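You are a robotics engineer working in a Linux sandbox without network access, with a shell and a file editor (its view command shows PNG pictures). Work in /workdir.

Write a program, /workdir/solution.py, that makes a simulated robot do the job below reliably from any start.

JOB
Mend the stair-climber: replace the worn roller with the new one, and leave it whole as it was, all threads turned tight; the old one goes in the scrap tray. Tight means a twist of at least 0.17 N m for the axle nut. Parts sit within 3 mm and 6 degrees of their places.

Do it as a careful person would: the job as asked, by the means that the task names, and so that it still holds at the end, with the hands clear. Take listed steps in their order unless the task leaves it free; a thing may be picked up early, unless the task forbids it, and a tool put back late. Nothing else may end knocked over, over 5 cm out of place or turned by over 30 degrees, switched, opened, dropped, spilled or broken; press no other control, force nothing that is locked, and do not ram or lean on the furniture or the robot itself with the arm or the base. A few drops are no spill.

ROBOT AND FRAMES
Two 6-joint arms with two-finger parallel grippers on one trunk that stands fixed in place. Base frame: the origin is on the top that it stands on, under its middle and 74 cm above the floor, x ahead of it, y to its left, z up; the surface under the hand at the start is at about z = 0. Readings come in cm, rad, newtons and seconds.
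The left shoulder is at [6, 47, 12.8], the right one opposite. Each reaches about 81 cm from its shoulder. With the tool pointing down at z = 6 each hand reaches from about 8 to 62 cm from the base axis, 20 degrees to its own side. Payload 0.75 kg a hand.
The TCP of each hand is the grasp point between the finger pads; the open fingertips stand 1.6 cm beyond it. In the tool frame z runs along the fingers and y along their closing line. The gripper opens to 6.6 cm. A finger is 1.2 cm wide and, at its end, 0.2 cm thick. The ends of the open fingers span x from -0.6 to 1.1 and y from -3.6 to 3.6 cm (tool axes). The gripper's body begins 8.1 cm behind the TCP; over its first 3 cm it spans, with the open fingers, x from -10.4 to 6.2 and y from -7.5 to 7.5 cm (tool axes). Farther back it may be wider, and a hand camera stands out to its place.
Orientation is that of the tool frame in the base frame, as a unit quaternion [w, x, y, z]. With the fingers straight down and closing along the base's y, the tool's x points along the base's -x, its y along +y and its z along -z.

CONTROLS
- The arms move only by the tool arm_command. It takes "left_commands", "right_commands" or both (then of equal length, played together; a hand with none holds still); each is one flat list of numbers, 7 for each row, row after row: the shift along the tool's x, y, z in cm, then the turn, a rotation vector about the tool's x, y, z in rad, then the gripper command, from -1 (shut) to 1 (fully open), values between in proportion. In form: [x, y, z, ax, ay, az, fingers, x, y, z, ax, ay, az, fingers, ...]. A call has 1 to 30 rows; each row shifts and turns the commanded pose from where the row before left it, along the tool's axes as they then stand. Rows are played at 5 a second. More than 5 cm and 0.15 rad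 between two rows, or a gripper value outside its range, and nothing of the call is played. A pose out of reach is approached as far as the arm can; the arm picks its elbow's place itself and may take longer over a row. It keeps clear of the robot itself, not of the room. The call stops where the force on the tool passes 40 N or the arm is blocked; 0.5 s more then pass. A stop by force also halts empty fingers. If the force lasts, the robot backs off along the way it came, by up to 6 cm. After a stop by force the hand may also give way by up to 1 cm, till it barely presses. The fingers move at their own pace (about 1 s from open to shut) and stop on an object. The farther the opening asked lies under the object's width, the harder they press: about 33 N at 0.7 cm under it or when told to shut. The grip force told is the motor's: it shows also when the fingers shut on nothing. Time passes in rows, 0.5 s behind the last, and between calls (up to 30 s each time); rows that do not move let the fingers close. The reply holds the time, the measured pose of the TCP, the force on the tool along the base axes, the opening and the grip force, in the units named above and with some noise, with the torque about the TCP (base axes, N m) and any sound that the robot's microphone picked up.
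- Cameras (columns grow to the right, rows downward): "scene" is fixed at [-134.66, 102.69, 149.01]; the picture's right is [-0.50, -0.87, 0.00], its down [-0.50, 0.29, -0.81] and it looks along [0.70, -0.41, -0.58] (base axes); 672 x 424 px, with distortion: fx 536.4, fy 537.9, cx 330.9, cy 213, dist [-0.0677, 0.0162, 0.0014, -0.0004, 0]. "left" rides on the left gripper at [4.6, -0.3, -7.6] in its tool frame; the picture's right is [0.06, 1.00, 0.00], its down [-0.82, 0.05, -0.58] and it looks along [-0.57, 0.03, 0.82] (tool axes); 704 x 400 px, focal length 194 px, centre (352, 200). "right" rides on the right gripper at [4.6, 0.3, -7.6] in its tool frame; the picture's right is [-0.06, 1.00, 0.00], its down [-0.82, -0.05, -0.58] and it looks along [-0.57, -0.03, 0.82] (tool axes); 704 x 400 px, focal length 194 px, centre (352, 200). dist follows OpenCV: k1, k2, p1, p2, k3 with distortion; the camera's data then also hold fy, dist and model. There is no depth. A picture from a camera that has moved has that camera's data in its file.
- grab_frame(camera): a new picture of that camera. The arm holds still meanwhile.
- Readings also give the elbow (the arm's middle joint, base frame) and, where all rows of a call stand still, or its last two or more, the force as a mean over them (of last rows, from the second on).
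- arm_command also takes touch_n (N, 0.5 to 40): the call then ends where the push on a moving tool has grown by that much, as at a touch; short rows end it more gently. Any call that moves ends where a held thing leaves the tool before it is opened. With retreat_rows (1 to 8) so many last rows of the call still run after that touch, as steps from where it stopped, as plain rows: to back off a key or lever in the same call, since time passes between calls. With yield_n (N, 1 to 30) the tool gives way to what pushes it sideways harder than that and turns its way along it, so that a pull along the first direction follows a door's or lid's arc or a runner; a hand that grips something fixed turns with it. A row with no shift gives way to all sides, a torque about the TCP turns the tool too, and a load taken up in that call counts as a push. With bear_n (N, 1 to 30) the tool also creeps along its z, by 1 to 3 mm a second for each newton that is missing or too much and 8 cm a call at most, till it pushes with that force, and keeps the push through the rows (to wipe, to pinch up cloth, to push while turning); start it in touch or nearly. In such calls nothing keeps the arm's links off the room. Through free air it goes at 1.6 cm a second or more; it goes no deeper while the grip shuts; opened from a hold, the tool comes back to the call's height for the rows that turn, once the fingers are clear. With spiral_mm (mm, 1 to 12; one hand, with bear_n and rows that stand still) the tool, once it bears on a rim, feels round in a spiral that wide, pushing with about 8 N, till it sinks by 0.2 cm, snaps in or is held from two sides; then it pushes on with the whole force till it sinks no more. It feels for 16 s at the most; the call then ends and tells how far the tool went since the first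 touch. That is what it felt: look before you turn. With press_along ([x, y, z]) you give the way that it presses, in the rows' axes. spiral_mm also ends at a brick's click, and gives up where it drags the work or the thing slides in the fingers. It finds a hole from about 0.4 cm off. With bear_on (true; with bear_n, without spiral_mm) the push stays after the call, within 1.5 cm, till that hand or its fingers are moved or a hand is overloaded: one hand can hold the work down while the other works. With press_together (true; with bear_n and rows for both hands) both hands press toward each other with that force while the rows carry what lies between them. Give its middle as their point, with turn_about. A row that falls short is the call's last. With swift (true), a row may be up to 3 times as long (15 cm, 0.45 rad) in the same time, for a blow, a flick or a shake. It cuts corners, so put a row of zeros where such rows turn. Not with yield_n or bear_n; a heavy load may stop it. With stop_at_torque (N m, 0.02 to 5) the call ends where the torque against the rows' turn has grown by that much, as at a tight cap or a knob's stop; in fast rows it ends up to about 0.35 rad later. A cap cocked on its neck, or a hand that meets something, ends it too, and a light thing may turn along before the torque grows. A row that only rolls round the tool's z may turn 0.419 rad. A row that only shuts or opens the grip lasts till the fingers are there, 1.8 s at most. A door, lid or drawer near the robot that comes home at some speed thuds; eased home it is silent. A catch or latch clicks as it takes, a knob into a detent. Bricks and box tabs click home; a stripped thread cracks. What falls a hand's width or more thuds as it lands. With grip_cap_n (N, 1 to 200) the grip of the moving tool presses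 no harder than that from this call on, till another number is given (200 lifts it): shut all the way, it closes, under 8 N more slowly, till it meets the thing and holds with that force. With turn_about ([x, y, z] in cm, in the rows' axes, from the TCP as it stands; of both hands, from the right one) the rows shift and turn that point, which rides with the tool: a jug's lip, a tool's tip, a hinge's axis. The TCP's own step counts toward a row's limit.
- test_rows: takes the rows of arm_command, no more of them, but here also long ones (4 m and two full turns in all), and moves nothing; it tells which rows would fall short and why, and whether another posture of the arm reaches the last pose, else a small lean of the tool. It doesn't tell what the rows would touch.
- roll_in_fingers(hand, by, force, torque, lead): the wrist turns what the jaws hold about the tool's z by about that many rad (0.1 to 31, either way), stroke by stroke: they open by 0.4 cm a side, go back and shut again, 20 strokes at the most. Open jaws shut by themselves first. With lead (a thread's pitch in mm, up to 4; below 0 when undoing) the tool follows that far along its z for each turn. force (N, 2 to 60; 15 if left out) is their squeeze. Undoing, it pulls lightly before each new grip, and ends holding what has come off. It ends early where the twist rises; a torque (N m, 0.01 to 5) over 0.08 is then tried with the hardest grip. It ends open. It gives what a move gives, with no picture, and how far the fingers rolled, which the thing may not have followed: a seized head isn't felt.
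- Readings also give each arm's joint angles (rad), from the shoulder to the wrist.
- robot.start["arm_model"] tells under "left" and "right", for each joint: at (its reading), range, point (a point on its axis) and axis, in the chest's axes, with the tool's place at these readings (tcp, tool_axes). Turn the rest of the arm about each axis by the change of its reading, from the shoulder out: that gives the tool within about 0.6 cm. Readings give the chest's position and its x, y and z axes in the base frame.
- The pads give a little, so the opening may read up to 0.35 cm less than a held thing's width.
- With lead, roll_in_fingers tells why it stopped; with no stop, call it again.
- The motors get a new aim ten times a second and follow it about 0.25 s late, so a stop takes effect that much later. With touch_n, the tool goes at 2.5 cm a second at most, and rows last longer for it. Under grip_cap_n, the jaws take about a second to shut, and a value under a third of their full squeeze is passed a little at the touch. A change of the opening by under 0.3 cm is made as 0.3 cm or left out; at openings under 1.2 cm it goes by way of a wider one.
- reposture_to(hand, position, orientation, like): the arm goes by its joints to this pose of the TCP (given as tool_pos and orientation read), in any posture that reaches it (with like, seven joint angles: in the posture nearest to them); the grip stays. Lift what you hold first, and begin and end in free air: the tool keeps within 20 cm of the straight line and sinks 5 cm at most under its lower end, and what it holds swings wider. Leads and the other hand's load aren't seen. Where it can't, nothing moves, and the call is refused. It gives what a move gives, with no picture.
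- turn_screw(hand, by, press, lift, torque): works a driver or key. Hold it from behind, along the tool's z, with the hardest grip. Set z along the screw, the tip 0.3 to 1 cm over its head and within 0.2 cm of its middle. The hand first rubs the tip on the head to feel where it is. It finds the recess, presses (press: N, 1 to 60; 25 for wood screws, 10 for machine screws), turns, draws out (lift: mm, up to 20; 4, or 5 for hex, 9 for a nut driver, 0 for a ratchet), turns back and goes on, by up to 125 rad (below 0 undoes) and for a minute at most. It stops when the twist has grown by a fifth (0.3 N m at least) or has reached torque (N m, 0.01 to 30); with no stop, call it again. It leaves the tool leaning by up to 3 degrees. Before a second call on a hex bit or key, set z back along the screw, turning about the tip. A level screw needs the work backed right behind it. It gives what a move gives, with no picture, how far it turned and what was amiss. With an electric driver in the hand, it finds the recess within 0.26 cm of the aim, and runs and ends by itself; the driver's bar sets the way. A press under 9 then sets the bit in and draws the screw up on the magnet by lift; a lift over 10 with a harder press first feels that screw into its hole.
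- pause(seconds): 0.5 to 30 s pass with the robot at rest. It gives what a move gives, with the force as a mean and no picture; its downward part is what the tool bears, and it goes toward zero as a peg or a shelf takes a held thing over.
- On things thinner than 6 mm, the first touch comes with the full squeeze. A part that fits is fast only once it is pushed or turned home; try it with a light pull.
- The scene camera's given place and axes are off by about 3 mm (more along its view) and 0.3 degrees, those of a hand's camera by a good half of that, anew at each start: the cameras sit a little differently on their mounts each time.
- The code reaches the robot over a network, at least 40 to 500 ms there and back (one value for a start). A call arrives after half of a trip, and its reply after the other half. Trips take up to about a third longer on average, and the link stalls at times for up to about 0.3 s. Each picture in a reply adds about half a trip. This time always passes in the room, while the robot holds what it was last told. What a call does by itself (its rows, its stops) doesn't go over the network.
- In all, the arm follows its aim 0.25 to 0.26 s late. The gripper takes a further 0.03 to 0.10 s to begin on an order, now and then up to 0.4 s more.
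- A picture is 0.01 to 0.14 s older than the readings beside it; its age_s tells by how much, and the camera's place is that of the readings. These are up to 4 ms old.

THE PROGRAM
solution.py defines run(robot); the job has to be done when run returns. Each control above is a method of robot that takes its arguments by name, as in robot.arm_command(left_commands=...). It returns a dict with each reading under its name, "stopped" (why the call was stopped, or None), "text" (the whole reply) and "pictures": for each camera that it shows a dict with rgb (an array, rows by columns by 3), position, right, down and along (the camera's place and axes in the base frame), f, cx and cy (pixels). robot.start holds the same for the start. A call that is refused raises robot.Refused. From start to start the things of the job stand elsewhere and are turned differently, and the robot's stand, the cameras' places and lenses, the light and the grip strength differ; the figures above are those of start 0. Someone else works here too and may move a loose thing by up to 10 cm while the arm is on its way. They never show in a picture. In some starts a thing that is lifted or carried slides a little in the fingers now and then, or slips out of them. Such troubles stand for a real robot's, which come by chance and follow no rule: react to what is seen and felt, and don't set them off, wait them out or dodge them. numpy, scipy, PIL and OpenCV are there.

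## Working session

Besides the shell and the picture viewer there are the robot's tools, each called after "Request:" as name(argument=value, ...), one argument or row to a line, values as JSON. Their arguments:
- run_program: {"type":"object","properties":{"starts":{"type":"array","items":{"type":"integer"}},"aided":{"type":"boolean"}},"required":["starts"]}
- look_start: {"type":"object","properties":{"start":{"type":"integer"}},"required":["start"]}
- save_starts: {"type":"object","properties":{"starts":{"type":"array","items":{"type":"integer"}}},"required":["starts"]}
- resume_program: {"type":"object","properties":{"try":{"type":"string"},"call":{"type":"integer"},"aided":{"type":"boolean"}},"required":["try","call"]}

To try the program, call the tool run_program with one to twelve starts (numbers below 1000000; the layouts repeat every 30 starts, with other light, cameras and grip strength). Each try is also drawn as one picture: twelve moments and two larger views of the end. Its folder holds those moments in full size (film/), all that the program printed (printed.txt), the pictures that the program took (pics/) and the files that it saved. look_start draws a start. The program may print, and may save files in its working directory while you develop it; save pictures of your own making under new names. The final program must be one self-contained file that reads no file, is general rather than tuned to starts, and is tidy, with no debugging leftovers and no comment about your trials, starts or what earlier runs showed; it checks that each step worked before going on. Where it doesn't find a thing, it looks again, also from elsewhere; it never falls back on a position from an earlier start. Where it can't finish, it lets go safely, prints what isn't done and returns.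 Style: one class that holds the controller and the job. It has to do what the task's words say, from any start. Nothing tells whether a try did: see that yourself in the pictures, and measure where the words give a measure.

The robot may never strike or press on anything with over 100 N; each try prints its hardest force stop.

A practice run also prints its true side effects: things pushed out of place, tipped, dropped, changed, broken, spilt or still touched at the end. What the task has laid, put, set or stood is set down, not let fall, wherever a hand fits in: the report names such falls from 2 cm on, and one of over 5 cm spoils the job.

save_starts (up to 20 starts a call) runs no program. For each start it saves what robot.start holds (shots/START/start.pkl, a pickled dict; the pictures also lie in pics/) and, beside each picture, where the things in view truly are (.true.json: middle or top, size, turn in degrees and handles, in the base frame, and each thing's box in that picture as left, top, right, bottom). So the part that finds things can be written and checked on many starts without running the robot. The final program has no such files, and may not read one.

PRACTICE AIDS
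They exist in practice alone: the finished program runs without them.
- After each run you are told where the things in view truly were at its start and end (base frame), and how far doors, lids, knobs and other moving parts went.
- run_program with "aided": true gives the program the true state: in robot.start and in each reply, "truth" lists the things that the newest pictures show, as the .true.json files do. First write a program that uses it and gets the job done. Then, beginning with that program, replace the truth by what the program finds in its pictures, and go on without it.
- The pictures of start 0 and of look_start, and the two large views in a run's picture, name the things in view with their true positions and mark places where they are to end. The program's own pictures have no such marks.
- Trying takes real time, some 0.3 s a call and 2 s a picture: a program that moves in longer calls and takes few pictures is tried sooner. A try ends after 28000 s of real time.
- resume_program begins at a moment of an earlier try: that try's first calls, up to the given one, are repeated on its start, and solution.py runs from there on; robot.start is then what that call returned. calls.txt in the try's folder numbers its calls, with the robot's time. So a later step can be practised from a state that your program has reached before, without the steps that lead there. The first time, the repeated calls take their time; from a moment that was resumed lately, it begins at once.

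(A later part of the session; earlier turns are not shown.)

```bash
cd /workdir; sed -n 860,1290p dev/main.py
```

```text
        for _ in range(2):
            fits = [self.fit(view, self.shapes(name), pose, [0.4, 0.4, 0.4, 0.12, 0.12, 0.01], (9, 5, 3, 2))
                    for view in views]
            step = np.average([gap(fit.pose, pose) for fit in fits], 0, [1e-6 + f.count * f.share ** 4 for f in fits])
            pose = frame(pose[:3, 3] + step[:3], turn_of(frame(turn=step[3:]) @ pose))
        return Data(pose=pose, share=np.average([fit.share for fit in fits], 0, [1e-6 + fit.count for fit in fits]))

    def search_askew(self, views, name):
        """Looks for a roller that has not fallen flat, by the ring that its colour fills in the room."""
        for view in views:
            self.mask_fingers(view)
            self.sight(view, (12, 8, 4, 2, 2))
        heights, relief = np.arange(0, 14, CELL), self.relief(name)[..., 2:]
        space = TABLE[:, :, None] + np.outer(heights, (0, 0, 1))
        sightings, hits = self.votes(views, PARTS[name].colour, space)
        filled = hits / (sightings + 1) * (heights >= relief)
        dense = ndimage.uniform_filter(filled, 9) - ndimage.uniform_filter(filled, 21)
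        dense *= ndimage.binary_erosion(self.open_ground() & (apart(TABLE, (0, 0)) > 5), disc(2))[..., None]
        dense *= heights < ndimage.maximum_filter(relief, 9) + 3.2
        centres = space.reshape(-1, 3)[np.argsort(-dense, axis=None)[:4000]]
        ring = lathe([(2.35, 0.5), (2.35, 1.5)], sides=12)
        shell = lathe([(2.35, -0.8), (3.6, 1), (2.35, 2.8)], sides=8)

        def clearness(pose, shifts=np.zeros((1, 3))):
            cells = (shifts[:, None] + apply(pose, np.vstack([ring, shell])) - space[0, 0, 0]) / CELL
            inner, outer = np.split(ndimage.map_coordinates(filled, cells.T, order=1), 2)
            return inner.mean(0) - outer.mean(0)

        guesses = []
        for tilt in np.radians(np.arange(0, 91, 15)):
            for way in np.linspace(0, 2 * np.pi, int(1 + 20 * np.sin(tilt)), endpoint=False):
                pose = frame(turn=(tilt * np.cos(way), tilt * np.sin(way), 0)) @ frame((0, 0, -1))
                scores = clearness(pose, centres)
                guesses.append((scores.max(), frame(centres[scores.argmax()]) @ pose))
        guesses.sort(key=lambda guess: -guess[0])
        fits = sorted((self.fit_askew(views, name, pose) for _, pose in guesses[:5]), key=lambda fit: -fit.share)
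        return [fit.pose for fit in fits if fit.share > 0.6 and clearness(fit.pose)[0] > 0.25]

    def locate(self, name):
        """Looks for a loose part from above where it last was, then from all around, and closer at what is unclear."""
        def over(pose, turn=0.0):
            return self.above(downward(pose[:3, 3], self.bearing(pose[:3, 3]) + turn), 18)

        poses = [over(self.loose[name], turn) for turn in (0, 2.2, -2.2)] if name in self.loose else []
        poses += [downward(*lookout) for lookout in LOOKOUTS]
        views, doubts, rolls = [], [], name in ("roller", "worn")
        self.jaws(OPEN)
        while poses:
            pose = poses.pop(0)
            if not self.reaches(pose) or self.room(pose, OPEN, self.walls) < 2:
                continue
            self.travel(pose)
            views.append(self.snap())
            found = self.search(views[-1], name)
            if found and not (rolls and sum(apart(found[0][:3, 3], tool[:3, 3]) < 2.5 for tool in self.failed) == 2):
                break
            for doubt in self.search(views[-1], name, 0.35)[:2]:
                if len(doubts) < 6 and all(apart(doubt[:3, 3], other[:3, 3]) > 3 for other in doubts):
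                    doubts.append(doubt)
                    poses[:0] = [over(doubt), over(doubt, 1.5)]
        else:
            found = self.search_askew(views, name) if rolls else []
        if not found:
            raise RuntimeError(f"the {name} is not to be seen")
        self.loose[name] = found[0]

    def on_pin(self, name):
        """Looks whether a part sits on its pin; tells how high over its seat, or None."""
        part = PARTS[kind_of(name)]
        self.mounted.discard(name)
        self.jaws(OPEN)
        self.travel(raised(self.grasp(name, self.site @ self.seat(name), self.seat_yaw(name)), 5))
        view = self.snap()
        self.sight(view)
        seat = self.site @ self.seat(name)
        fit = max((self.fit(view, self.shapes(name), raised(seat, height), [0.08, 0.08, 0.3, 0.08, 0.08, 0.05])
                   for height in np.arange(0, part.pin - part.seat + 0.3, 0.4)), key=lambda fit: fit.share)
        miss = (inv(seat) @ fit.pose)[:3, 3]
        if fit.share < 0.55 or np.hypot(*miss[:2]) > 0.4 or not self.shows_top(view, name, fit.pose):
            return None
        self.mounted.add(name)
        return max(miss[2], 0)

    def look(self, learn=False):
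        """Looks at the held part and at the climber beyond it."""
        view = self.snap()
        if self.held:
            self.look_in_hand(view)
        if not self.sight(view, learn=learn) and not self.sight(view, (12, 8, 4, 2, 2)):
            raise RuntimeError("the climber does not look as it should")
        return view

    def look_in_hand(self, view):
        shapes, tool = self.shapes(self.held.name), view.camera @ inv(self.mount)
        prior = tool @ self.held.pose
        fit = self.fit(view, shapes, prior, [0.3, 0.3, 0.1, 0.02, 0.02, 0.05])
        if fit.share < 0.75 or np.linalg.norm(gap(fit.pose, prior)[:3]) > 0.2:
            again = self.fit(view, shapes, prior, [0.5, 0.3, 0.4, 0.1, 0.1, 0.1], (14, 10, 6, 4, 2, 2))
            between = abs((inv(tool) @ again.pose - self.held.pose)[1, 2:]) < (0.06, 0.15)
            fit = again if again.share > fit.share + 0.08 and between.all() else fit
        if fit.share < 0.4 or not self.gripping():
            raise RuntimeError(f"the {self.held.name} is not in the fingers as it was")
        self.held.pose = inv(tool) @ fit.pose
        self.hide(view, shapes, fit.pose)

    def gripping(self):
        return -0.45 < self.width() - self.held.width < 0.1

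    def tilt(self):
        """How far the held part hangs askew in the fingers."""
        return np.arccos(min(-self.held.pose[2, 2], 1)) if self.held else 0.0

    def is_seated(self, view, name):
        seat = self.site @ self.seat(name)
        fit = self.fit(view, self.shapes(name), seat, [0.2, 0.2, 0.3, 0.03, 0.03, 0.03])
        miss = inv(seat) @ fit.pose
        return (fit.share > 0.45 and np.linalg.norm(miss[:3, 3]) < 0.42 and miss[2, 2] > np.cos(0.1)
                and self.shows_top(view, name, fit.pose))

    def top_pixels(self, view, name, pose):
        part = PARTS[kind_of(name)]
        pixels, seen = self.sample(view, view.image, apply(pose, lathe([(0.77 * part.radius, part.height)])))
        return pixels[seen]

    def has_colour(self, view, name, pose):
        top = self.top_pixels(view, name, pose)
        return likeness(PARTS[kind_of(name)].colour, top).sum() > 0.3 * len(top)

    def shows_top(self, view, name, pose):
        """Tells the collar and the spacer by their colour from what lies under them, whose outline is alike."""
        if name != "collar":
            return name != "spacer" or self.has_colour(view, name, pose)
        top = self.top_pixels(view, name, pose)
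        arms = np.vstack([lathe([(0.5, 7.2)], 0.57 * axle, 8) for axle in AXLES])
        plate, clear = self.sample(view, view.image, apply(self.site, arms))
        return len(top) > 0 and clear.any() and np.median(top) > min(1.85 * np.median(plate[clear]), 235)

    # ---------------------------------------------------------------------- room

    @staticmethod
    def room(pose, opening, obstacles, load=np.zeros((0, 3))):
        """The least distance of the hand and its load from obstacles, each given by a point on its top."""
        fingers = [(x, side * (opening / 2 + y), z) for side in (-1, 1) for x, y, z in
                   ((0.2, 0.2, 1.7), (0.2, 0.6, 0.3), (1.2, 0.9, -1), (-1, 0.9, -1), (1.8, 1.4, -2.8),
                    (-1.6, 1.4, -2.8), (2.2, 2, -4.5), (-2.2, 2, -4.5), (2.3, 2.2, -6.5), (-2.3, 2.2, -6.5))]
        body = [box((-2, 0, 2), np.linspace(-7.5, 7.5, 9), (-8.1,)), box((4, 6.2), (-1, 1), (-7.3,)),
                box(np.linspace(-10.4, -4, 5), (-2.8, -1, 1, 2.8), (-8.5,))]
        near = obstacles[apart(obstacles, pose[:3, 3]) < 18]
        between = apply(pose, np.vstack([fingers, *body, load]))[:, None] - near
        between[..., 2] = np.maximum(between[..., 2], 0)
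        return np.sqrt((between ** 2).sum(-1).min(initial=100))

    @staticmethod
    def points(shapes):
        return np.vstack([cloud[::3] for cloud, _, _ in shapes])

    def scene(self, but):
        """The shapes of the climber and of all loose parts but one."""
        loose = [placed(pose, self.shapes(name)) for name, pose in self.loose.items() if name != but]
        return placed(self.site, sum(self.climber(), [])) + sum(loose, [])

    def obstacles(self, but):
        x, y = TRAY.length, TRAY.width
        rim = np.vstack([box(np.linspace(-x, x, 18), (-y, y), (TRAY.height,)),
                         box((-x, x), np.linspace(-y, y, 13), (TRAY.height,))])
        relief = self.relief(but)
        return np.vstack([self.walls + (0, 0, 3), apply(self.tray, rim), self.points(self.scene(but)),
                          relief[relief[..., 2] > TRAY.floor]])

    def relief(self, but):
        """The table's cells, raised to the top of what stands on them."""
        cells = TABLE + (0, 0, TRAY.floor) * self.on_tray(TABLE, 0)[..., None]
        for cloud, _, _ in self.scene(but):
            under = Delaunay(cloud[:, :2]).find_simplex(TABLE[..., :2]) >= 0
            cells[under, 2] = np.maximum(cells[under, 2], cloud[:, 2].max())
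        return cells

    def drawback(self, tool, opening, obstacles):
        """What counts against a hold: things in the camera's way, and that the like of it has failed."""
        likes = [tool[:3, 1] @ old[:3, 1] for old in self.failed if apart(tool[:3, 3], old[:3, 3]) < 2.5]
        sight = self.room(tool, opening, obstacles, np.linspace((1, 0, -0.5), self.mount[:3, 3], 8))
        return 2 * max(1 - sight, 0) + sum(0.7 * (like > 0.85) + 0.7 * (abs(like) > 0.85) for like in likes)

    def choose_hold(self, name, point, obstacles, leans=(0,), wish=None):
        """The hand's yaw, near the wish, and its lean for taking a part or setting it down, and the room it has."""
        bearing = self.bearing(point)
        wish = bearing if wish is None else wish
        opening = min(2 * PARTS[kind_of(name)].radius + 1.5, OPEN)
        beyond = frame((np.cos(bearing), np.sin(bearing), 2))
        best = Data(room=0, cost=np.inf)
        for lean in leans:
            choices = []
            for turn in np.radians(np.arange(-180, 180, 15)):
                yaw = wish + turn
                pose = self.setting(point, yaw) if self.held else self.grasp(name, frame(point), yaw, lean)
                room = min(self.room(pose, opening, obstacles), self.room(pose, opening, self.mast) - self.berth)
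                if abs(wrap(yaw - bearing)) < 2.7 and room > 0.3:
                    cost = 0.1 * abs(turn) + abs(lean) - min(room, 2.5) + self.drawback(pose, opening, obstacles)
                    choices.append(Data(yaw=yaw, lean=lean, room=room, pose=pose, cost=cost))
            choices = sorted((c for c in choices if c.cost < best.cost), key=lambda c: c.cost)
            best = next((c for c in choices if self.reaches(beyond @ c.pose) and self.reaches(c.pose)), best)
            if best.cost < -1.3:
                break
        return best

    def choose_askew_hold(self, name):
        """The hold with the most room on a roller that lies askew, across its tyre or on its faces."""
        part, pose = PARTS[name], self.loose[name]
        relief = self.relief(name)
        obstacles = np.vstack([self.obstacles(name), relief[apart(relief, pose[:3, 3]) < 6]])
        lines = [(spoke, 2 * part.radius, 0.45) for spoke in lathe([(1, 0)], sides=24)]
        lines += [((0, 0, side), part.height, depth) for side in (-1, 1) for depth in (-0.8, -1.6)]
        choices = []
        for line, width, depth in lines:
            y = pose[:3, :3] @ line
            x = np.cross(y, (0, 0, -1)) / max(np.hypot(*y[:2]), 1e-6)
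            for lean in (0, 0.3, -0.3, 0.55, -0.55) if abs(y[2]) < 0.7 else ():
                tool = frame_of(apply(pose, (0, 0, part.height / 2)), [x, y, np.cross(x, y)]) @ frame(turn=(0, lean, 0))
                tool, high = (tool @ frame((-0.1, 0, depth - TIP - back)) for back in (0, 5))
                opening = min(width + 1.6, OPEN)
                room = min(self.room(p, opening, obstacles) for p in (tool, high))
                if room > 0.3 and self.room(tool, opening, self.mast) > self.berth:
                    cost = tool[2, 2] - 0.2 * depth - 2 * min(room, 0.8) + 0.5 * self.drawback(tool, opening, obstacles)
                    choices.append(Data(pose=tool, high=high, width=width, cost=cost))
        for choice in sorted(choices, key=lambda choice: choice.cost):
            if self.reaches(choice.pose) and self.reaches(choice.high):
                return choice
        raise RuntimeError(f"there is no room to take the {name}")

    def choose_place(self, name):
        """A bare place for setting a part down, with leeway all around, and the hand's yaw there."""
        def size(other):
            return 6.5 if other == "plate" else PARTS[kind_of(other)].radius

        taken = [(pose[:3, 3], size(other)) for other, pose in self.loose.items() if other != name]
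        if name != "plate" and "plate" in self.mounted and self.plate_place is not None:
            taken.append((self.plate_place, size("plate")))
        free = ndimage.distance_transform_edt(self.bare & ~self.on_tray(TABLE, 0)) * CELL
        reach, away = apart(TABLE, self.chain.points[0]), apart(TABLE, self.site[:3, 3])
        margin = np.min([free - size(name) - 1.5, away - size(name) - 10.5, reach - 19, 52 - reach,
                         TABLE[..., 0] - size(name) + 1,
                         *(apart(TABLE, point) - radius - size(name) - 2.3 for point, radius in taken)], axis=0)
        walls = self.walls[apart(self.walls, self.chain.points[0]) > 17]
        leeway = np.minimum(cKDTree(walls[:, :2]).query(TABLE[..., :2])[0], 57 - reach)
        cost = 0.5 * away - 3 * np.minimum(margin, 1.5) - 1.5 * np.minimum(leeway, 15)
        obstacles = self.obstacles(but=name)
        for point in TABLE[margin > 0][np.argsort(cost[margin > 0])][:900:3]:
            hold = self.choose_hold(name, point, obstacles)
            if hold.room > 1.8:
                return point, hold.yaw
        raise RuntimeError(f"there is no room for the {name}")

    def stroke_range(self, point):
        """The longest range of the wrist in which the hand can turn at this point."""
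        angles = np.arange(-2.85, 2.9, 0.15)
        clear = [self.room(downward(point, self.bearing(point) - a), 3.4, self.walls) > 1.8 for a in angles]
        runs, count = ndimage.label(clear)
        if not count:
            raise RuntimeError("there is no room to turn the nut")
        best = angles[runs == 1 + np.argmax(np.bincount(runs)[1:])]
        return best[0], best[-1]

    # -------------------------------------------------------------------- survey

    def survey(self, _):
        """Finds the climber, learns the arm's errors around it and maps the table."""
        if self.hand == "left":
            self.move(downward((24, 47, 26), 0))
            self.use_arm("right")
        for lookout in LOOKOUTS:
            self.travel(downward(*lookout))
            view = self.snap()
            if self.calibrate_mount(view) and self.find_climber(view):
                self.travel(downward(self.site[:3, 3] + (0, 0, 19), 1.3))
                views = [view, self.snap()]
                if self.find_climber(views[-1]):
                    break
        else:
            raise RuntimeError("the climber is not to be seen")
        hub = self.site[:3, 3]
        near = [(hub + (0, 0, SAFE), 2.2), (hub + (0, -6, SAFE), 1.3), (hub + (0, 0, SAFE), 0.35)]
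        for point, yaw in near + [LOOKOUTS[k] for k in (3, 1, 4, 2)]:
            self.travel(downward(point, yaw))
            views.append(self.snap())
            self.sight(views[-1], (10, 7, 4, 2, 2), learn=True)
        if len(self.sightings) < 4:
            raise RuntimeError("the climber was not seen well enough")
        for view in views:
            view.camera = self.modelled(view.q, self.errors)[0] @ self.mount
        self.map_table(views)
        if not self.find_tray(views):
            self.locate_tray()
        self.raise_walls()
        found = [pose for view in views[::-1] for pose in self.search(view, "roller")]
        if found:
            self.loose["roller"] = max(found, key=lambda a: sum(apart(a[:3, 3], b[:3, 3]) < 1.5 for b in found))
        else:
            self.locate("roller")
        self.bare |= apart(TABLE, self.loose["roller"][:3, 3]) < 4.5
        self.raise_walls()
        self.plate_place = self.choose_place("plate")[0]

    def touch_cap(self):
        """Sets the nearly shut fingertips on the top of the cap."""
        top = self.site[:3, 3] + (0, 0, PARTS["cap"].seat + PARTS["cap"].height + TIP)
        goal = downward(top, self.seat_yaw("cap")) @ frame((-0.23, 0, 0))
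        self.travel(raised(goal, 2.5))
        self.look()
        self.jaws(0.4)
        self.glide(raised(goal, 0.8))
        self.settle(goal, 0.1)
        if not self.touch_down(1.6):
            raise RuntimeError("the cap was not felt")

    def gauge_fingers(self, _):
        """Finds by touch how far the fingertips are from the camera, which a picture tells only roughly."""
        self.touch_cap()
        self.look()
        error = apply(self.tool_pose(), (0, 0, TIP))[2] - PARTS["cap"].seat - PARTS["cap"].height + 0.06
        self.rise(pace=1.0)
        if abs(error) > 0.7:
            raise RuntimeError("the cap was not felt where it is seen")
        ray = (0.23, 0, TIP) - self.mount[:3, 3]
        shift = frame(-ray * error / ray[2])
        self.mount = shift @ self.mount
        self.sightings = [(q, seen @ inv(shift)) for q, seen in self.sightings]
        self.learn_errors()

    def locate_tray(self):
        views = []
        for point, yaw in (LOOKOUTS[3], ((13, 4, 19), 1.4), ((20, 2, 19), 2.2), *LOOKOUTS[:3]):
            self.travel(downward(point, yaw))
            views.append(self.snap())
            if self.held:
                self.look_in_hand(views[-1])
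            if self.find_tray(views):
                return
        raise RuntimeError("the tray is not to be seen")

    # ------------------------------------------------------------------ handling

    @staticmethod
    def grasp(name, pose, yaw, lean=0.0):
        """The tool's pose for holding a part that is at this pose."""
        tips = pose[:3, 3] + (0, 0, PARTS[kind_of(name)].hold + 0.5 * abs(lean))
        return downward(tips, yaw, lean) @ frame((0 if kind_of(name) == "nut" else -0.1, 0, -TIP))

    def straddle(self, name, pose, yaw, find, lean=0.0):
        """Brings the open fingers down around a part; find looks at it and tells its pose."""
        part = PARTS[kind_of(name)]
        self.jaws(2 * part.radius + 1.5)
        self.travel(raised(self.grasp(name, pose, yaw, lean), max(part.height, 1.6) + 0.8))
        pose = find(pose, True)
        self.glide(self.grasp(name, pose, yaw, lean))
        pose = find(pose, False)
        goal = self.grasp(name, pose, yaw, lean)
        for _ in range(3):
            self.settle(goal, 0.08 if kind_of(name) == "nut" else 0.15)
            miss = self.offset(goal)[0]
            if miss[2] < 0.27:
                break
            self.lift(miss[2] - 0.1)
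        if np.linalg.norm(self.offset(goal)[0]) > 0.45:
            raise RuntimeError(f"the fingers did not get around the {name}")
        return pose

    def grip(self, name, pose, width=None):
        part = PARTS[kind_of(name)]
        self.jaws(0)
        if name != "plate":
            pose = pose @ frame(turn=(0, 0, yaw_of(inv(pose) @ self.tool_pose())))
        self.held = Data(name=name, pose=inv(self.tool_pose()) @ pose, width=width or 2 * part.radius)
        self.held.pose[1, 3] -= apply(self.held.pose, (0, 0, part.height / 2))[1]
        if not self.gripping():
            self.let_go()
            raise RuntimeError(f"the fingers missed the {name}")

    def let_go(self):
        self.relax()
        self.jaws(self.held.width + 1.2)
        self.held = None

    def seat_yaw(self, name):
        """The hand's yaw for a part on the climber: beside the shaft the fingers close across the star's arm."""
        point = (self.site @ self.seat(name))[:3, 3] + (0, 0, 2)
        if name in ("cap", "collar", "plate"):
            yaws = self.bearing(point) + np.radians(np.arange(-150, 151, 15))
            return min(yaws, key=lambda yaw: (0.1 * abs(yaw - self.bearing(point))
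                                              - min(self.room(downward(point, yaw), 5, self.walls), 2.5)))
        inward = np.arctan2(*(self.site[:3, 3] - point)[1::-1])
        return min((inward, inward + np.pi), key=lambda yaw: abs(wrap(yaw - self.bearing(point))))

    def height_over_seat(self):
        return (inv(self.site @ self.seat(self.held.name)) @ self.tool_pose() @ self.held.pose)[2, 3]

    def unmount(self, name, height=0.0):
        """Takes a part off the climber, where it sits at this height over its seat."""
        def find(_, learn):
            self.look(learn)
            return raised(self.site @ self.seat(name), height)

        part, seat = PARTS[kind_of(name)], self.site @ self.seat(name)
        if name not in self.tight and (height > 0.3 or kind_of(name) == "nut"):
            self.mounted.discard(name)
        if kind_of(name) == "nut":
            height = 0.15
            low, high = self.stroke_range(self.grasp(name, seat, 0)[:3, 3])
            yaw = self.bearing(seat[:3, 3]) - np.clip(0, low, high)
            self.unscrew(name, self.straddle(name, raised(seat, height), yaw, find), low, high)
        else:
            self.grip(name, self.straddle(name, raised(seat, height), self.seat_yaw(name), find))
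        if name == "cap":
            self.pull_cap()
        self.mounted.discard(name)
        self.loose[name] = frame(seat[:3, 3] * (1, 1, 0), (0, 0, yaw_of(seat)))
        self.rise(part.pin + part.hold + TIP + 1.5, pace=0.6)
        self.look()

    def pull_cap(self):
        start, height = self.command.copy(), self.tool_pose()[2, 3]
        for force in range(4, 36, 3):
            self.play([start - self.push(force)])
            if self.tool_pose()[2, 3] > height + 0.25:
                self.cap_is_fast = False
                return
        self.let_go()
        raise RuntimeError("the cap does not come off")

    def stroke(self, name, start, end, **options):
        """Takes a new grip on a nut, clear of the plate, and turns it from one angle of the wrist to another."""
        self.jaws(3.4)
```

```bash
cd /workdir; sed -n 1290,1720p dev/main.py
```

```text
        self.jaws(3.4)
        height = apply(inv(self.site @ self.seat(name)) @ self.tool_pose(), (0, 0, TIP))[2]
        if height < 0.45:
            self.lift(0.25)
            self.relax()
        elif height > 1.5 - 0.4 * self.thread[name] / THREAD:
            self.heave(-0.35)
            self.relax()
        self.roll(start)
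        self.jaws(0)
        if abs(self.width() - 2.3) > 0.3:
            raise RuntimeError("the fingers missed the nut")
        self.roll(end, **options)

    def unscrew(self, name, seat, low, high):
        """Undoes a nut so that it comes free in the middle of a stroke, and lifts it a little."""
        self.tight.discard(name)
        self.relax()
        way = self.thread[name] - (high - low) / 2
        count = int(np.ceil(way / (high - low)))
        for _ in range(count):
            self.stroke(name, high, high - way / count)
            self.thread[name] -= way / count
        self.mounted.discard(name)
        self.thread[name] = 0
        for _ in range(6):
            self.stroke(name, high, low)
            self.grip(name, raised(seat, 0.45))
            self.lift(0.5)
            self.look()
            if self.height_over_seat() > 0.8:
                return
            self.touch_down(0.8)
            self.let_go()
        raise RuntimeError("the nut does not come off")

    def pick(self, name):
        """Takes a part from the table."""
        def find(pose, _):
            fit = self.fit_loose(self.snap(), name, pose)
            if fit.share < (0.4 if apart(fit.pose[:3, 3], pose[:3, 3]) < 0.25 else 0.55):
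                raise RuntimeError(f"the {name} is not where it was seen")
            self.loose[name] = fit.pose
            return fit.pose

        pose = self.loose[name]
        if pose[2, 2] < 0.99 or pose[2, 3] > 1:
            return self.pick_askew(name)
        wish = self.seat_yaw(name) + yaw_of(pose) - yaw_of(self.site) if name == "plate" else None
        hold = self.choose_hold(name, pose[:3, 3], self.obstacles(but=name), (0, 0.25, -0.25, 0.45, -0.45), wish)
        if not hold.room:
            raise RuntimeError(f"there is no room to take the {name}")
        self.failed.append(hold.pose)
        self.grip(name, self.straddle(name, pose, hold.yaw, find, hold.lean))
        self.failed.pop()
        for axle in AXLES:                  # out from under the climber's rollers
            way = (self.foot(self.tool_pose()) - apply(self.site, (*axle, 0)))[:2]
            overlap = (PARTS[kind_of(name)].radius + PARTS["roller"].radius + 0.3) / np.linalg.norm(way) - 1
            if overlap > 0:
                self.move(frame((*way * overlap, 0.6)) @ self.tool_pose(), pace=0.6, free=False)
        self.rise(7, pace=1.0)
        self.look_in_hand(self.snap())

    def pick_askew(self, name):
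        """Takes a roller that stands on edge or leans on something."""
        hold, pose, part = self.choose_askew_hold(name), self.loose[name], PARTS[name]
        along, middle = hold.pose[:3, 2], (0, 0, part.height / 2)
        if pose[:3, 2] @ along > 0:
            pose = pose @ frame((0, 0, part.height), (np.pi, 0, 0))
        self.failed.append(hold.pose)
        self.jaws(hold.width + 1.6)
        self.travel(hold.high)
        view = self.snap()
        self.sight(view)
        fit = self.fit_askew([view], name, pose)
        if fit.share < 0.5:
            raise RuntimeError(f"the {name} is not where it was seen")
        shift = frame(apply(fit.pose, middle) - apply(pose, middle))
        for back in (2.2, 0):
            self.glide(shift @ hold.pose @ frame((0, 0, -back)), along)
        self.grip(name, shift @ pose, hold.width)
        self.failed.pop()
        self.move(shift @ hold.high, pace=0.6, free=False)
        self.look_in_hand(self.snap())

    def foot(self, tool):
        """The point under the held part's middle, as low as the part reaches, with the tool at this pose."""
        part = PARTS[kind_of(self.held.name)]
        cloud = apply(tool @ self.held.pose, lathe([(0.95 * part.radius, 0), (0.95 * part.radius, part.height)]))
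        return np.r_[cloud[:, :2].mean(0), cloud[:, 2].min()]

    def setting(self, point, yaw):
        """The tool's pose that sets the held part on this point, so nearly level that it comes to lie flat."""
        tool = downward((0, 0, 0), yaw)
        hinge = np.cross((tool @ self.held.pose)[:3, 2], (0, 0, 1))
        tool = frame(turn=hinge / (np.linalg.norm(hinge) + 1e-9) * min(self.tilt(), 0.6)) @ tool
        return frame(point - self.foot(tool)) @ tool

    def park(self):
        """Sets the held part down on the table."""
        name = self.held.name
        part = PARTS[kind_of(name)]
        for _ in range(4):
            point, yaw = self.choose_place(name)
            self.travel(self.setting(point + (0, 0, 5), yaw))
            view = self.snap()
            self.look_in_hand(view)
            alike, seen = self.sample(view, np.maximum(likeness("wood", view.image), view.image.min(-1) > 200), TABLE)
            taken = ndimage.binary_opening(seen & (alike < 0.5), disc(1))
            taken &= apart(TABLE, point) < (6.5 if name == "plate" else part.radius + 1)
            if taken.sum() < 6:
                break
            self.bare &= ~ndimage.binary_dilation(taken, disc(2))
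        self.glide(self.setting(point + (0, 0, 0.45), yaw))
        if not self.touch_down(1.8):
            raise RuntimeError("the table was not felt")
        self.loose[name] = frame(self.foot(self.tool_pose()), (0, 0, yaw_of(self.tool_pose() @ self.held.pose)))
        self.let_go()
        self.move(self.tool_pose() @ frame((0, 0, -part.height - 2.1)), pace=1.0, free=False)
        self.check_put(name)

    def check_put(self, name):
        view = self.snap()
        fit = self.fit_loose(view, name, self.loose[name])
        found = [fit.pose] if fit.share > 0.55 else self.search(view, name)
        if not found or apart(found[0][:3, 3], self.loose[name][:3, 3]) > 4:
            raise RuntimeError(f"the {name} does not stand where it was put")
        self.loose[name] = found[0]

    def level_grip(self):
        """Sets a part down and takes it anew if it hangs askew."""
        name = self.held.name
        if self.tilt() > 0.15:
            self.park()
            self.pick(name)

    def tray_poses(self):
        """Poses over the tray and in it for the held roller. The hand leans outward as far as reach demands."""
        obstacles, choices = self.obstacles(but="worn"), []
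        places = apply(self.tray, box(np.linspace(-4.6, 4.6, 9), (-1.5, 0, 1.5), (0,)))
        for lean in np.radians([0, 10, 20, 28, 35, 40, 45]):
            for place in places:
                goal = downward(place, self.bearing(place), lean)
                goal[:3, 3] += (*place[:2], TRAY.floor) - self.foot(goal)
                back = downward(place, self.bearing(place))[:3, 0] * lean
                poses = [frame(back * share + (0, 0, rise)) @ goal
                         for share, rise in ((8, SAFE - goal[2, 3]), (2, 4.5), (0, 0))]
                room = min(self.room(pose, 6.2, obstacles) for pose in poses)
                if room > 0.6 and all(self.reaches(pose) for pose in poses):
                    choices.append((min(room, 1.5) - 1.2 * lean - 0.02 * apart(place, self.tray[:3, 3]), poses))
            if choices and max(choice[0] for choice in choices) > 1.3 - 1.2 * lean:
                break
        if not choices:
            raise RuntimeError("the tray is out of reach")
        return max(choices, key=lambda choice: choice[0])[1]

    def scrap(self):
        """Lays the held roller in the tray."""
        for _ in range(4):
            high, over, goal = self.tray_poses()
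            self.travel(high)
            self.move(over, rest=2)
            view = self.snap()
            self.look_in_hand(view)
            fit = self.fit_tray(view, self.tray)
            moved = apart(fit.pose[:3, 3], self.tray[:3, 3])
            if fit.share > 0.45 and moved < 1:
                break
            self.move(high)
            self.locate_tray()
        else:
            raise RuntimeError("the tray is not where it was seen")
        self.glide(frame((*gap(fit.pose, self.tray)[:2], 0.6)) @ goal)
        self.touch_down(1.5)
        self.loose["worn"] = frame((*self.foot(self.tool_pose())[:2], TRAY.floor))
        self.relax()
        self.jaws(6.2)
        self.held, self.scrapped = None, True
        self.move(over, high, pace=1.5)
        self.jaws(OPEN)
        self.check_put("worn")

    def over_seat(self, height, yaw):
        """The tool's pose that holds the part level at this height over its seat."""
        pose = raised(self.site @ self.seat(self.held.name), height)
        if self.held.name != "plate":
            pose = frame(pose[:3, 3], (0, 0, yaw_of(downward((0, 0, 0), yaw) @ self.held.pose)))
        return pose @ inv(self.held.pose)

    def line_up(self, yaw):
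        """Brings the held part over its pin and down to just above the edge that it has to pass."""
        part = PARTS[kind_of(self.held.name)]
        self.travel(self.over_seat(part.pin - part.seat + 1.3, yaw))
        self.look(learn=True)
        for edge in sorted({part.pin, part.edge}, reverse=True):
            self.glide(self.over_seat(edge - part.seat + 0.3, yaw))
            for _ in range(3):
                self.look()
                goal = self.over_seat(self.height_over_seat(), yaw)
                if np.hypot(*self.offset(goal)[0][:2]) < (0.08 if edge == part.edge else 0.2):
                    break
                self.settle(goal, 0.05)

    def feel_around(self, radius):
        """Circles with the wrist while the part bears on an edge; tells whether it dropped in."""
        centre, height = self.command.copy(), self.tool_pose()[2, 3]
        jacobian = self.offset(self.tool_pose())[1]
        for half in (0, np.pi):
            commands = []
            for a in half + np.arange(1, 7) * np.pi / 6:
                step = np.zeros(6)
                step[3:] = (radius * np.sin(a) / jacobian[1, 3], radius * np.cos(a) / jacobian[0, 4],
                            0.12 * radius * np.sin(3 * a))
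                commands.append(centre + step)
            self.play(commands, rest=0)
            if self.tool_pose()[2, 3] < height - 0.2:
                break
        self.play([centre])
        self.way[3:] = 0
        return self.tool_pose()[2, 3] < height - 0.15

    def sink(self, yaw, depth):
        """Slides the held part down its pin to this height over the seat; tells whether it got there."""
        radius = 0.15
        for _ in range(30):
            height = self.height_over_seat()
            if height < depth + 0.12:
                return True
            if self.heave(-0.5) > -0.15:
                if height < depth + 0.3:
                    return True
                radius += 0.1
                if radius > 0.8:
                    return False
                if not self.feel_around(radius):
                    continue
            radius = 0.15
            if self.height_over_seat() > depth + 0.8 and self.tool_pose()[2, 2] > -np.cos(0.015):
                self.move(self.over_seat(self.height_over_seat() - 0.4, yaw), pace=0.4, rest=0, free=False)
        return False

    def slide_on(self, name):
        """Slides the held part onto its pin and lets go of it."""
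        yaw = self.seat_yaw(name)
        self.line_up(yaw)
        if not self.sink(yaw, 0.3 if name == "cap" else 0):
            raise RuntimeError(f"the {name} does not go on")
        if name == "cap":
            self.press(25)
        else:
            self.touch_down(0.4)
        self.let_go()

    def press(self, most):
        """Presses on the cap harder and harder, till it snaps home or the force reads this much."""
        start, floor = self.command.copy(), self.tool_pose()[2, 3] - 0.5
        for force in np.arange(2, 26, 2.0):
            if self.cap_is_fast or self.load() > most or self.tool_pose()[2, 3] < floor:
                break
            self.play([start + self.push(force)])
        self.relax()

    def press_home(self):
        """Presses on the cap's top with the fingertips, which bear more than a grip on its sides."""
        self.touch_cap()
        self.press(34)
        self.rise(SAFE + 1)
        self.jaws(OPEN)
        if not self.cap_is_fast:
            raise RuntimeError("the cap does not snap home")

    def screw_on(self, name):
        """Sets the held nut on its stud and turns it till it is tight."""
        point = self.over_seat(0.6, 0)[:3, 3]
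        low, high = self.stroke_range(point)
        self.line_up(self.bearing(point) - low)
        if not self.touch_down(0.8):
            raise RuntimeError("the stud was not felt")
        self.roll(high)
        self.look()
        miss = inv(self.site @ self.seat(name)) @ self.tool_pose() @ self.held.pose
        if np.hypot(*miss[:2, 3]) > 0.2:
            self.roll(low)
            raise RuntimeError("the nut did not catch")
        self.let_go()
        excess = self.tool_pose()[2, 3] - TIP - PARTS["nut"].seat - 0.9
        if excess > 0.2:
            self.glide(raised(self.tool_pose(), -excess))
            self.relax()
        thread, free = self.thread, [0.03]
        thread[name] = high - low
        while thread[name] < THREAD - 4:
            sweep = min(high - low, THREAD - 3.9 - thread[name])
            self.stroke(name, low, low + sweep, stop_at_torque=0.2)
            if self.reading["stopped"]:
                break
            free.append(self.twist())
            thread[name] += sweep
        turned, snug = thread[name], None
        while turned < THREAD + 25:
            if self.command[5] > high - 0.25:
                self.stroke(name, low, low + 0.1)
            step = 0.25 if snug is None else 0.08
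            self.roll(self.command[5] + step)
            turned += step
            thread[name] = min(turned, THREAD)
            twist = self.twist() - np.median(free)
            if twist < 0.1:
                snug = None
                free.append(self.twist())
            elif snug is None:
                snug = turned
            if twist > TWIST or (snug and turned > snug + 0.7 and twist > 0.2):
                self.relax()
                self.jaws(3.6)
                if turned < THREAD - 12:
                    raise RuntimeError("the nut is cocked")
                self.tight.add(name)
                return
        raise RuntimeError("the nut does not get tight")

    # ----------------------------------------------------------------------- job

    def take_off(self, name, again):
        if not self.held:
            height = self.on_pin(name) if again else 0.0
            if height is not None:
                self.unmount(name, height)
            else:
                self.locate(name)
                in_tray = self.on_tray(self.loose[name][:3, 3], 0)
                if (in_tray and self.scrapped) if name == "worn" else not in_tray:
                    return
                self.scrapped |= in_tray and name == "worn"     # one try to set down again what has fallen in
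                self.pick(name)
        if name == "worn":
            self.level_grip()
            self.scrap()
        else:
            self.park()

    def put_on(self, name, again):
        if not self.held:
            height = self.on_pin(name) if again else None
            if height is None:
                if again:
                    self.locate(name)
                self.pick(name)
            elif height > 0.42 or name in self.thread.keys() - self.tight:
                self.unmount(name, height)
        if self.held:
            self.level_grip()
            if kind_of(name) == "nut":
                self.screw_on(name)
            else:
                self.slide_on(name)
            self.mounted.add(name)
            self.rise(max(PARTS[kind_of(name)].seat + 5.5, 11), pace=1.0)
            if not self.is_seated(self.look(), name):
                raise RuntimeError(f"the {name} is not in its place")
        if name == "cap" and not self.cap_is_fast:
            self.press_home()
        self.loose.pop(name, None)

    def square_up(self, _):
        """Turns the star back to where it stood: the nuts' twist drags it to the end of its play."""
        def find(*_):
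            self.look()
            return self.site @ self.seat("plate")

        self.straddle("plate", self.site @ self.seat("plate"), self.seat_yaw("plate"), find)
        self.jaws(0)
        for _ in range(5):
            self.look()
            if abs(yaw_of(self.star)) < 0.009:
                break
            self.roll(self.command[5] + 0.8 * yaw_of(self.star))
        self.relax()
        self.jaws(4.5)
        self.rise(13, pace=1.0)

    def recover(self):
        """Gets the hand clear after a trouble."""
        if self.held and not self.gripping():
            name, self.held = self.held.name, None
            self.loose[name] = frame((*self.tool_pose()[:2, 3], 0), (0, 0, yaw_of(self.loose.get(name, self.site))))
        if not self.held and self.opening == 0:
            self.relax()
            self.jaws(self.width() + 1.2)
        self.rise(pace=1.0)

    def persist(self, task, step):
        """Tries a step till it works; tells whether it did."""
        for attempt in range(8):
            try:
                if attempt:
                    self.recover()
                step(attempt > 0)
                return True
            except (RuntimeError, self.robot.Refused) as trouble:
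                print(f"{task}: {trouble}")
        return False

    def withdraw(self, again):
        """Sets down what the hand still holds and draws it back."""
        if self.held and not again:
            self.park()
        elif self.held:
            self.touch_down(SAFE)
            self.let_go()
        self.travel(downward(*LOOKOUTS[1]))

    def mend(self):
        steps = [("find the things", self.survey), ("gauge the fingers", self.gauge_fingers)]
        steps += [(f"take off the {name}", partial(self.take_off, name)) for name in TAKE_OFF]
        steps += [(f"put on the {name}", partial(self.put_on, name)) for name in PUT_ON]
        steps.insert(-2, ("square up the star", self.square_up))
        while steps and self.persist(*steps[0]):
            steps.pop(0)
        self.persist("draw back", self.withdraw)
        print("Not done: " + ", ".join(task for task, _ in steps) if steps else "The stair-climber is mended.")


def run(robot):
    Mender(robot).mend()
```

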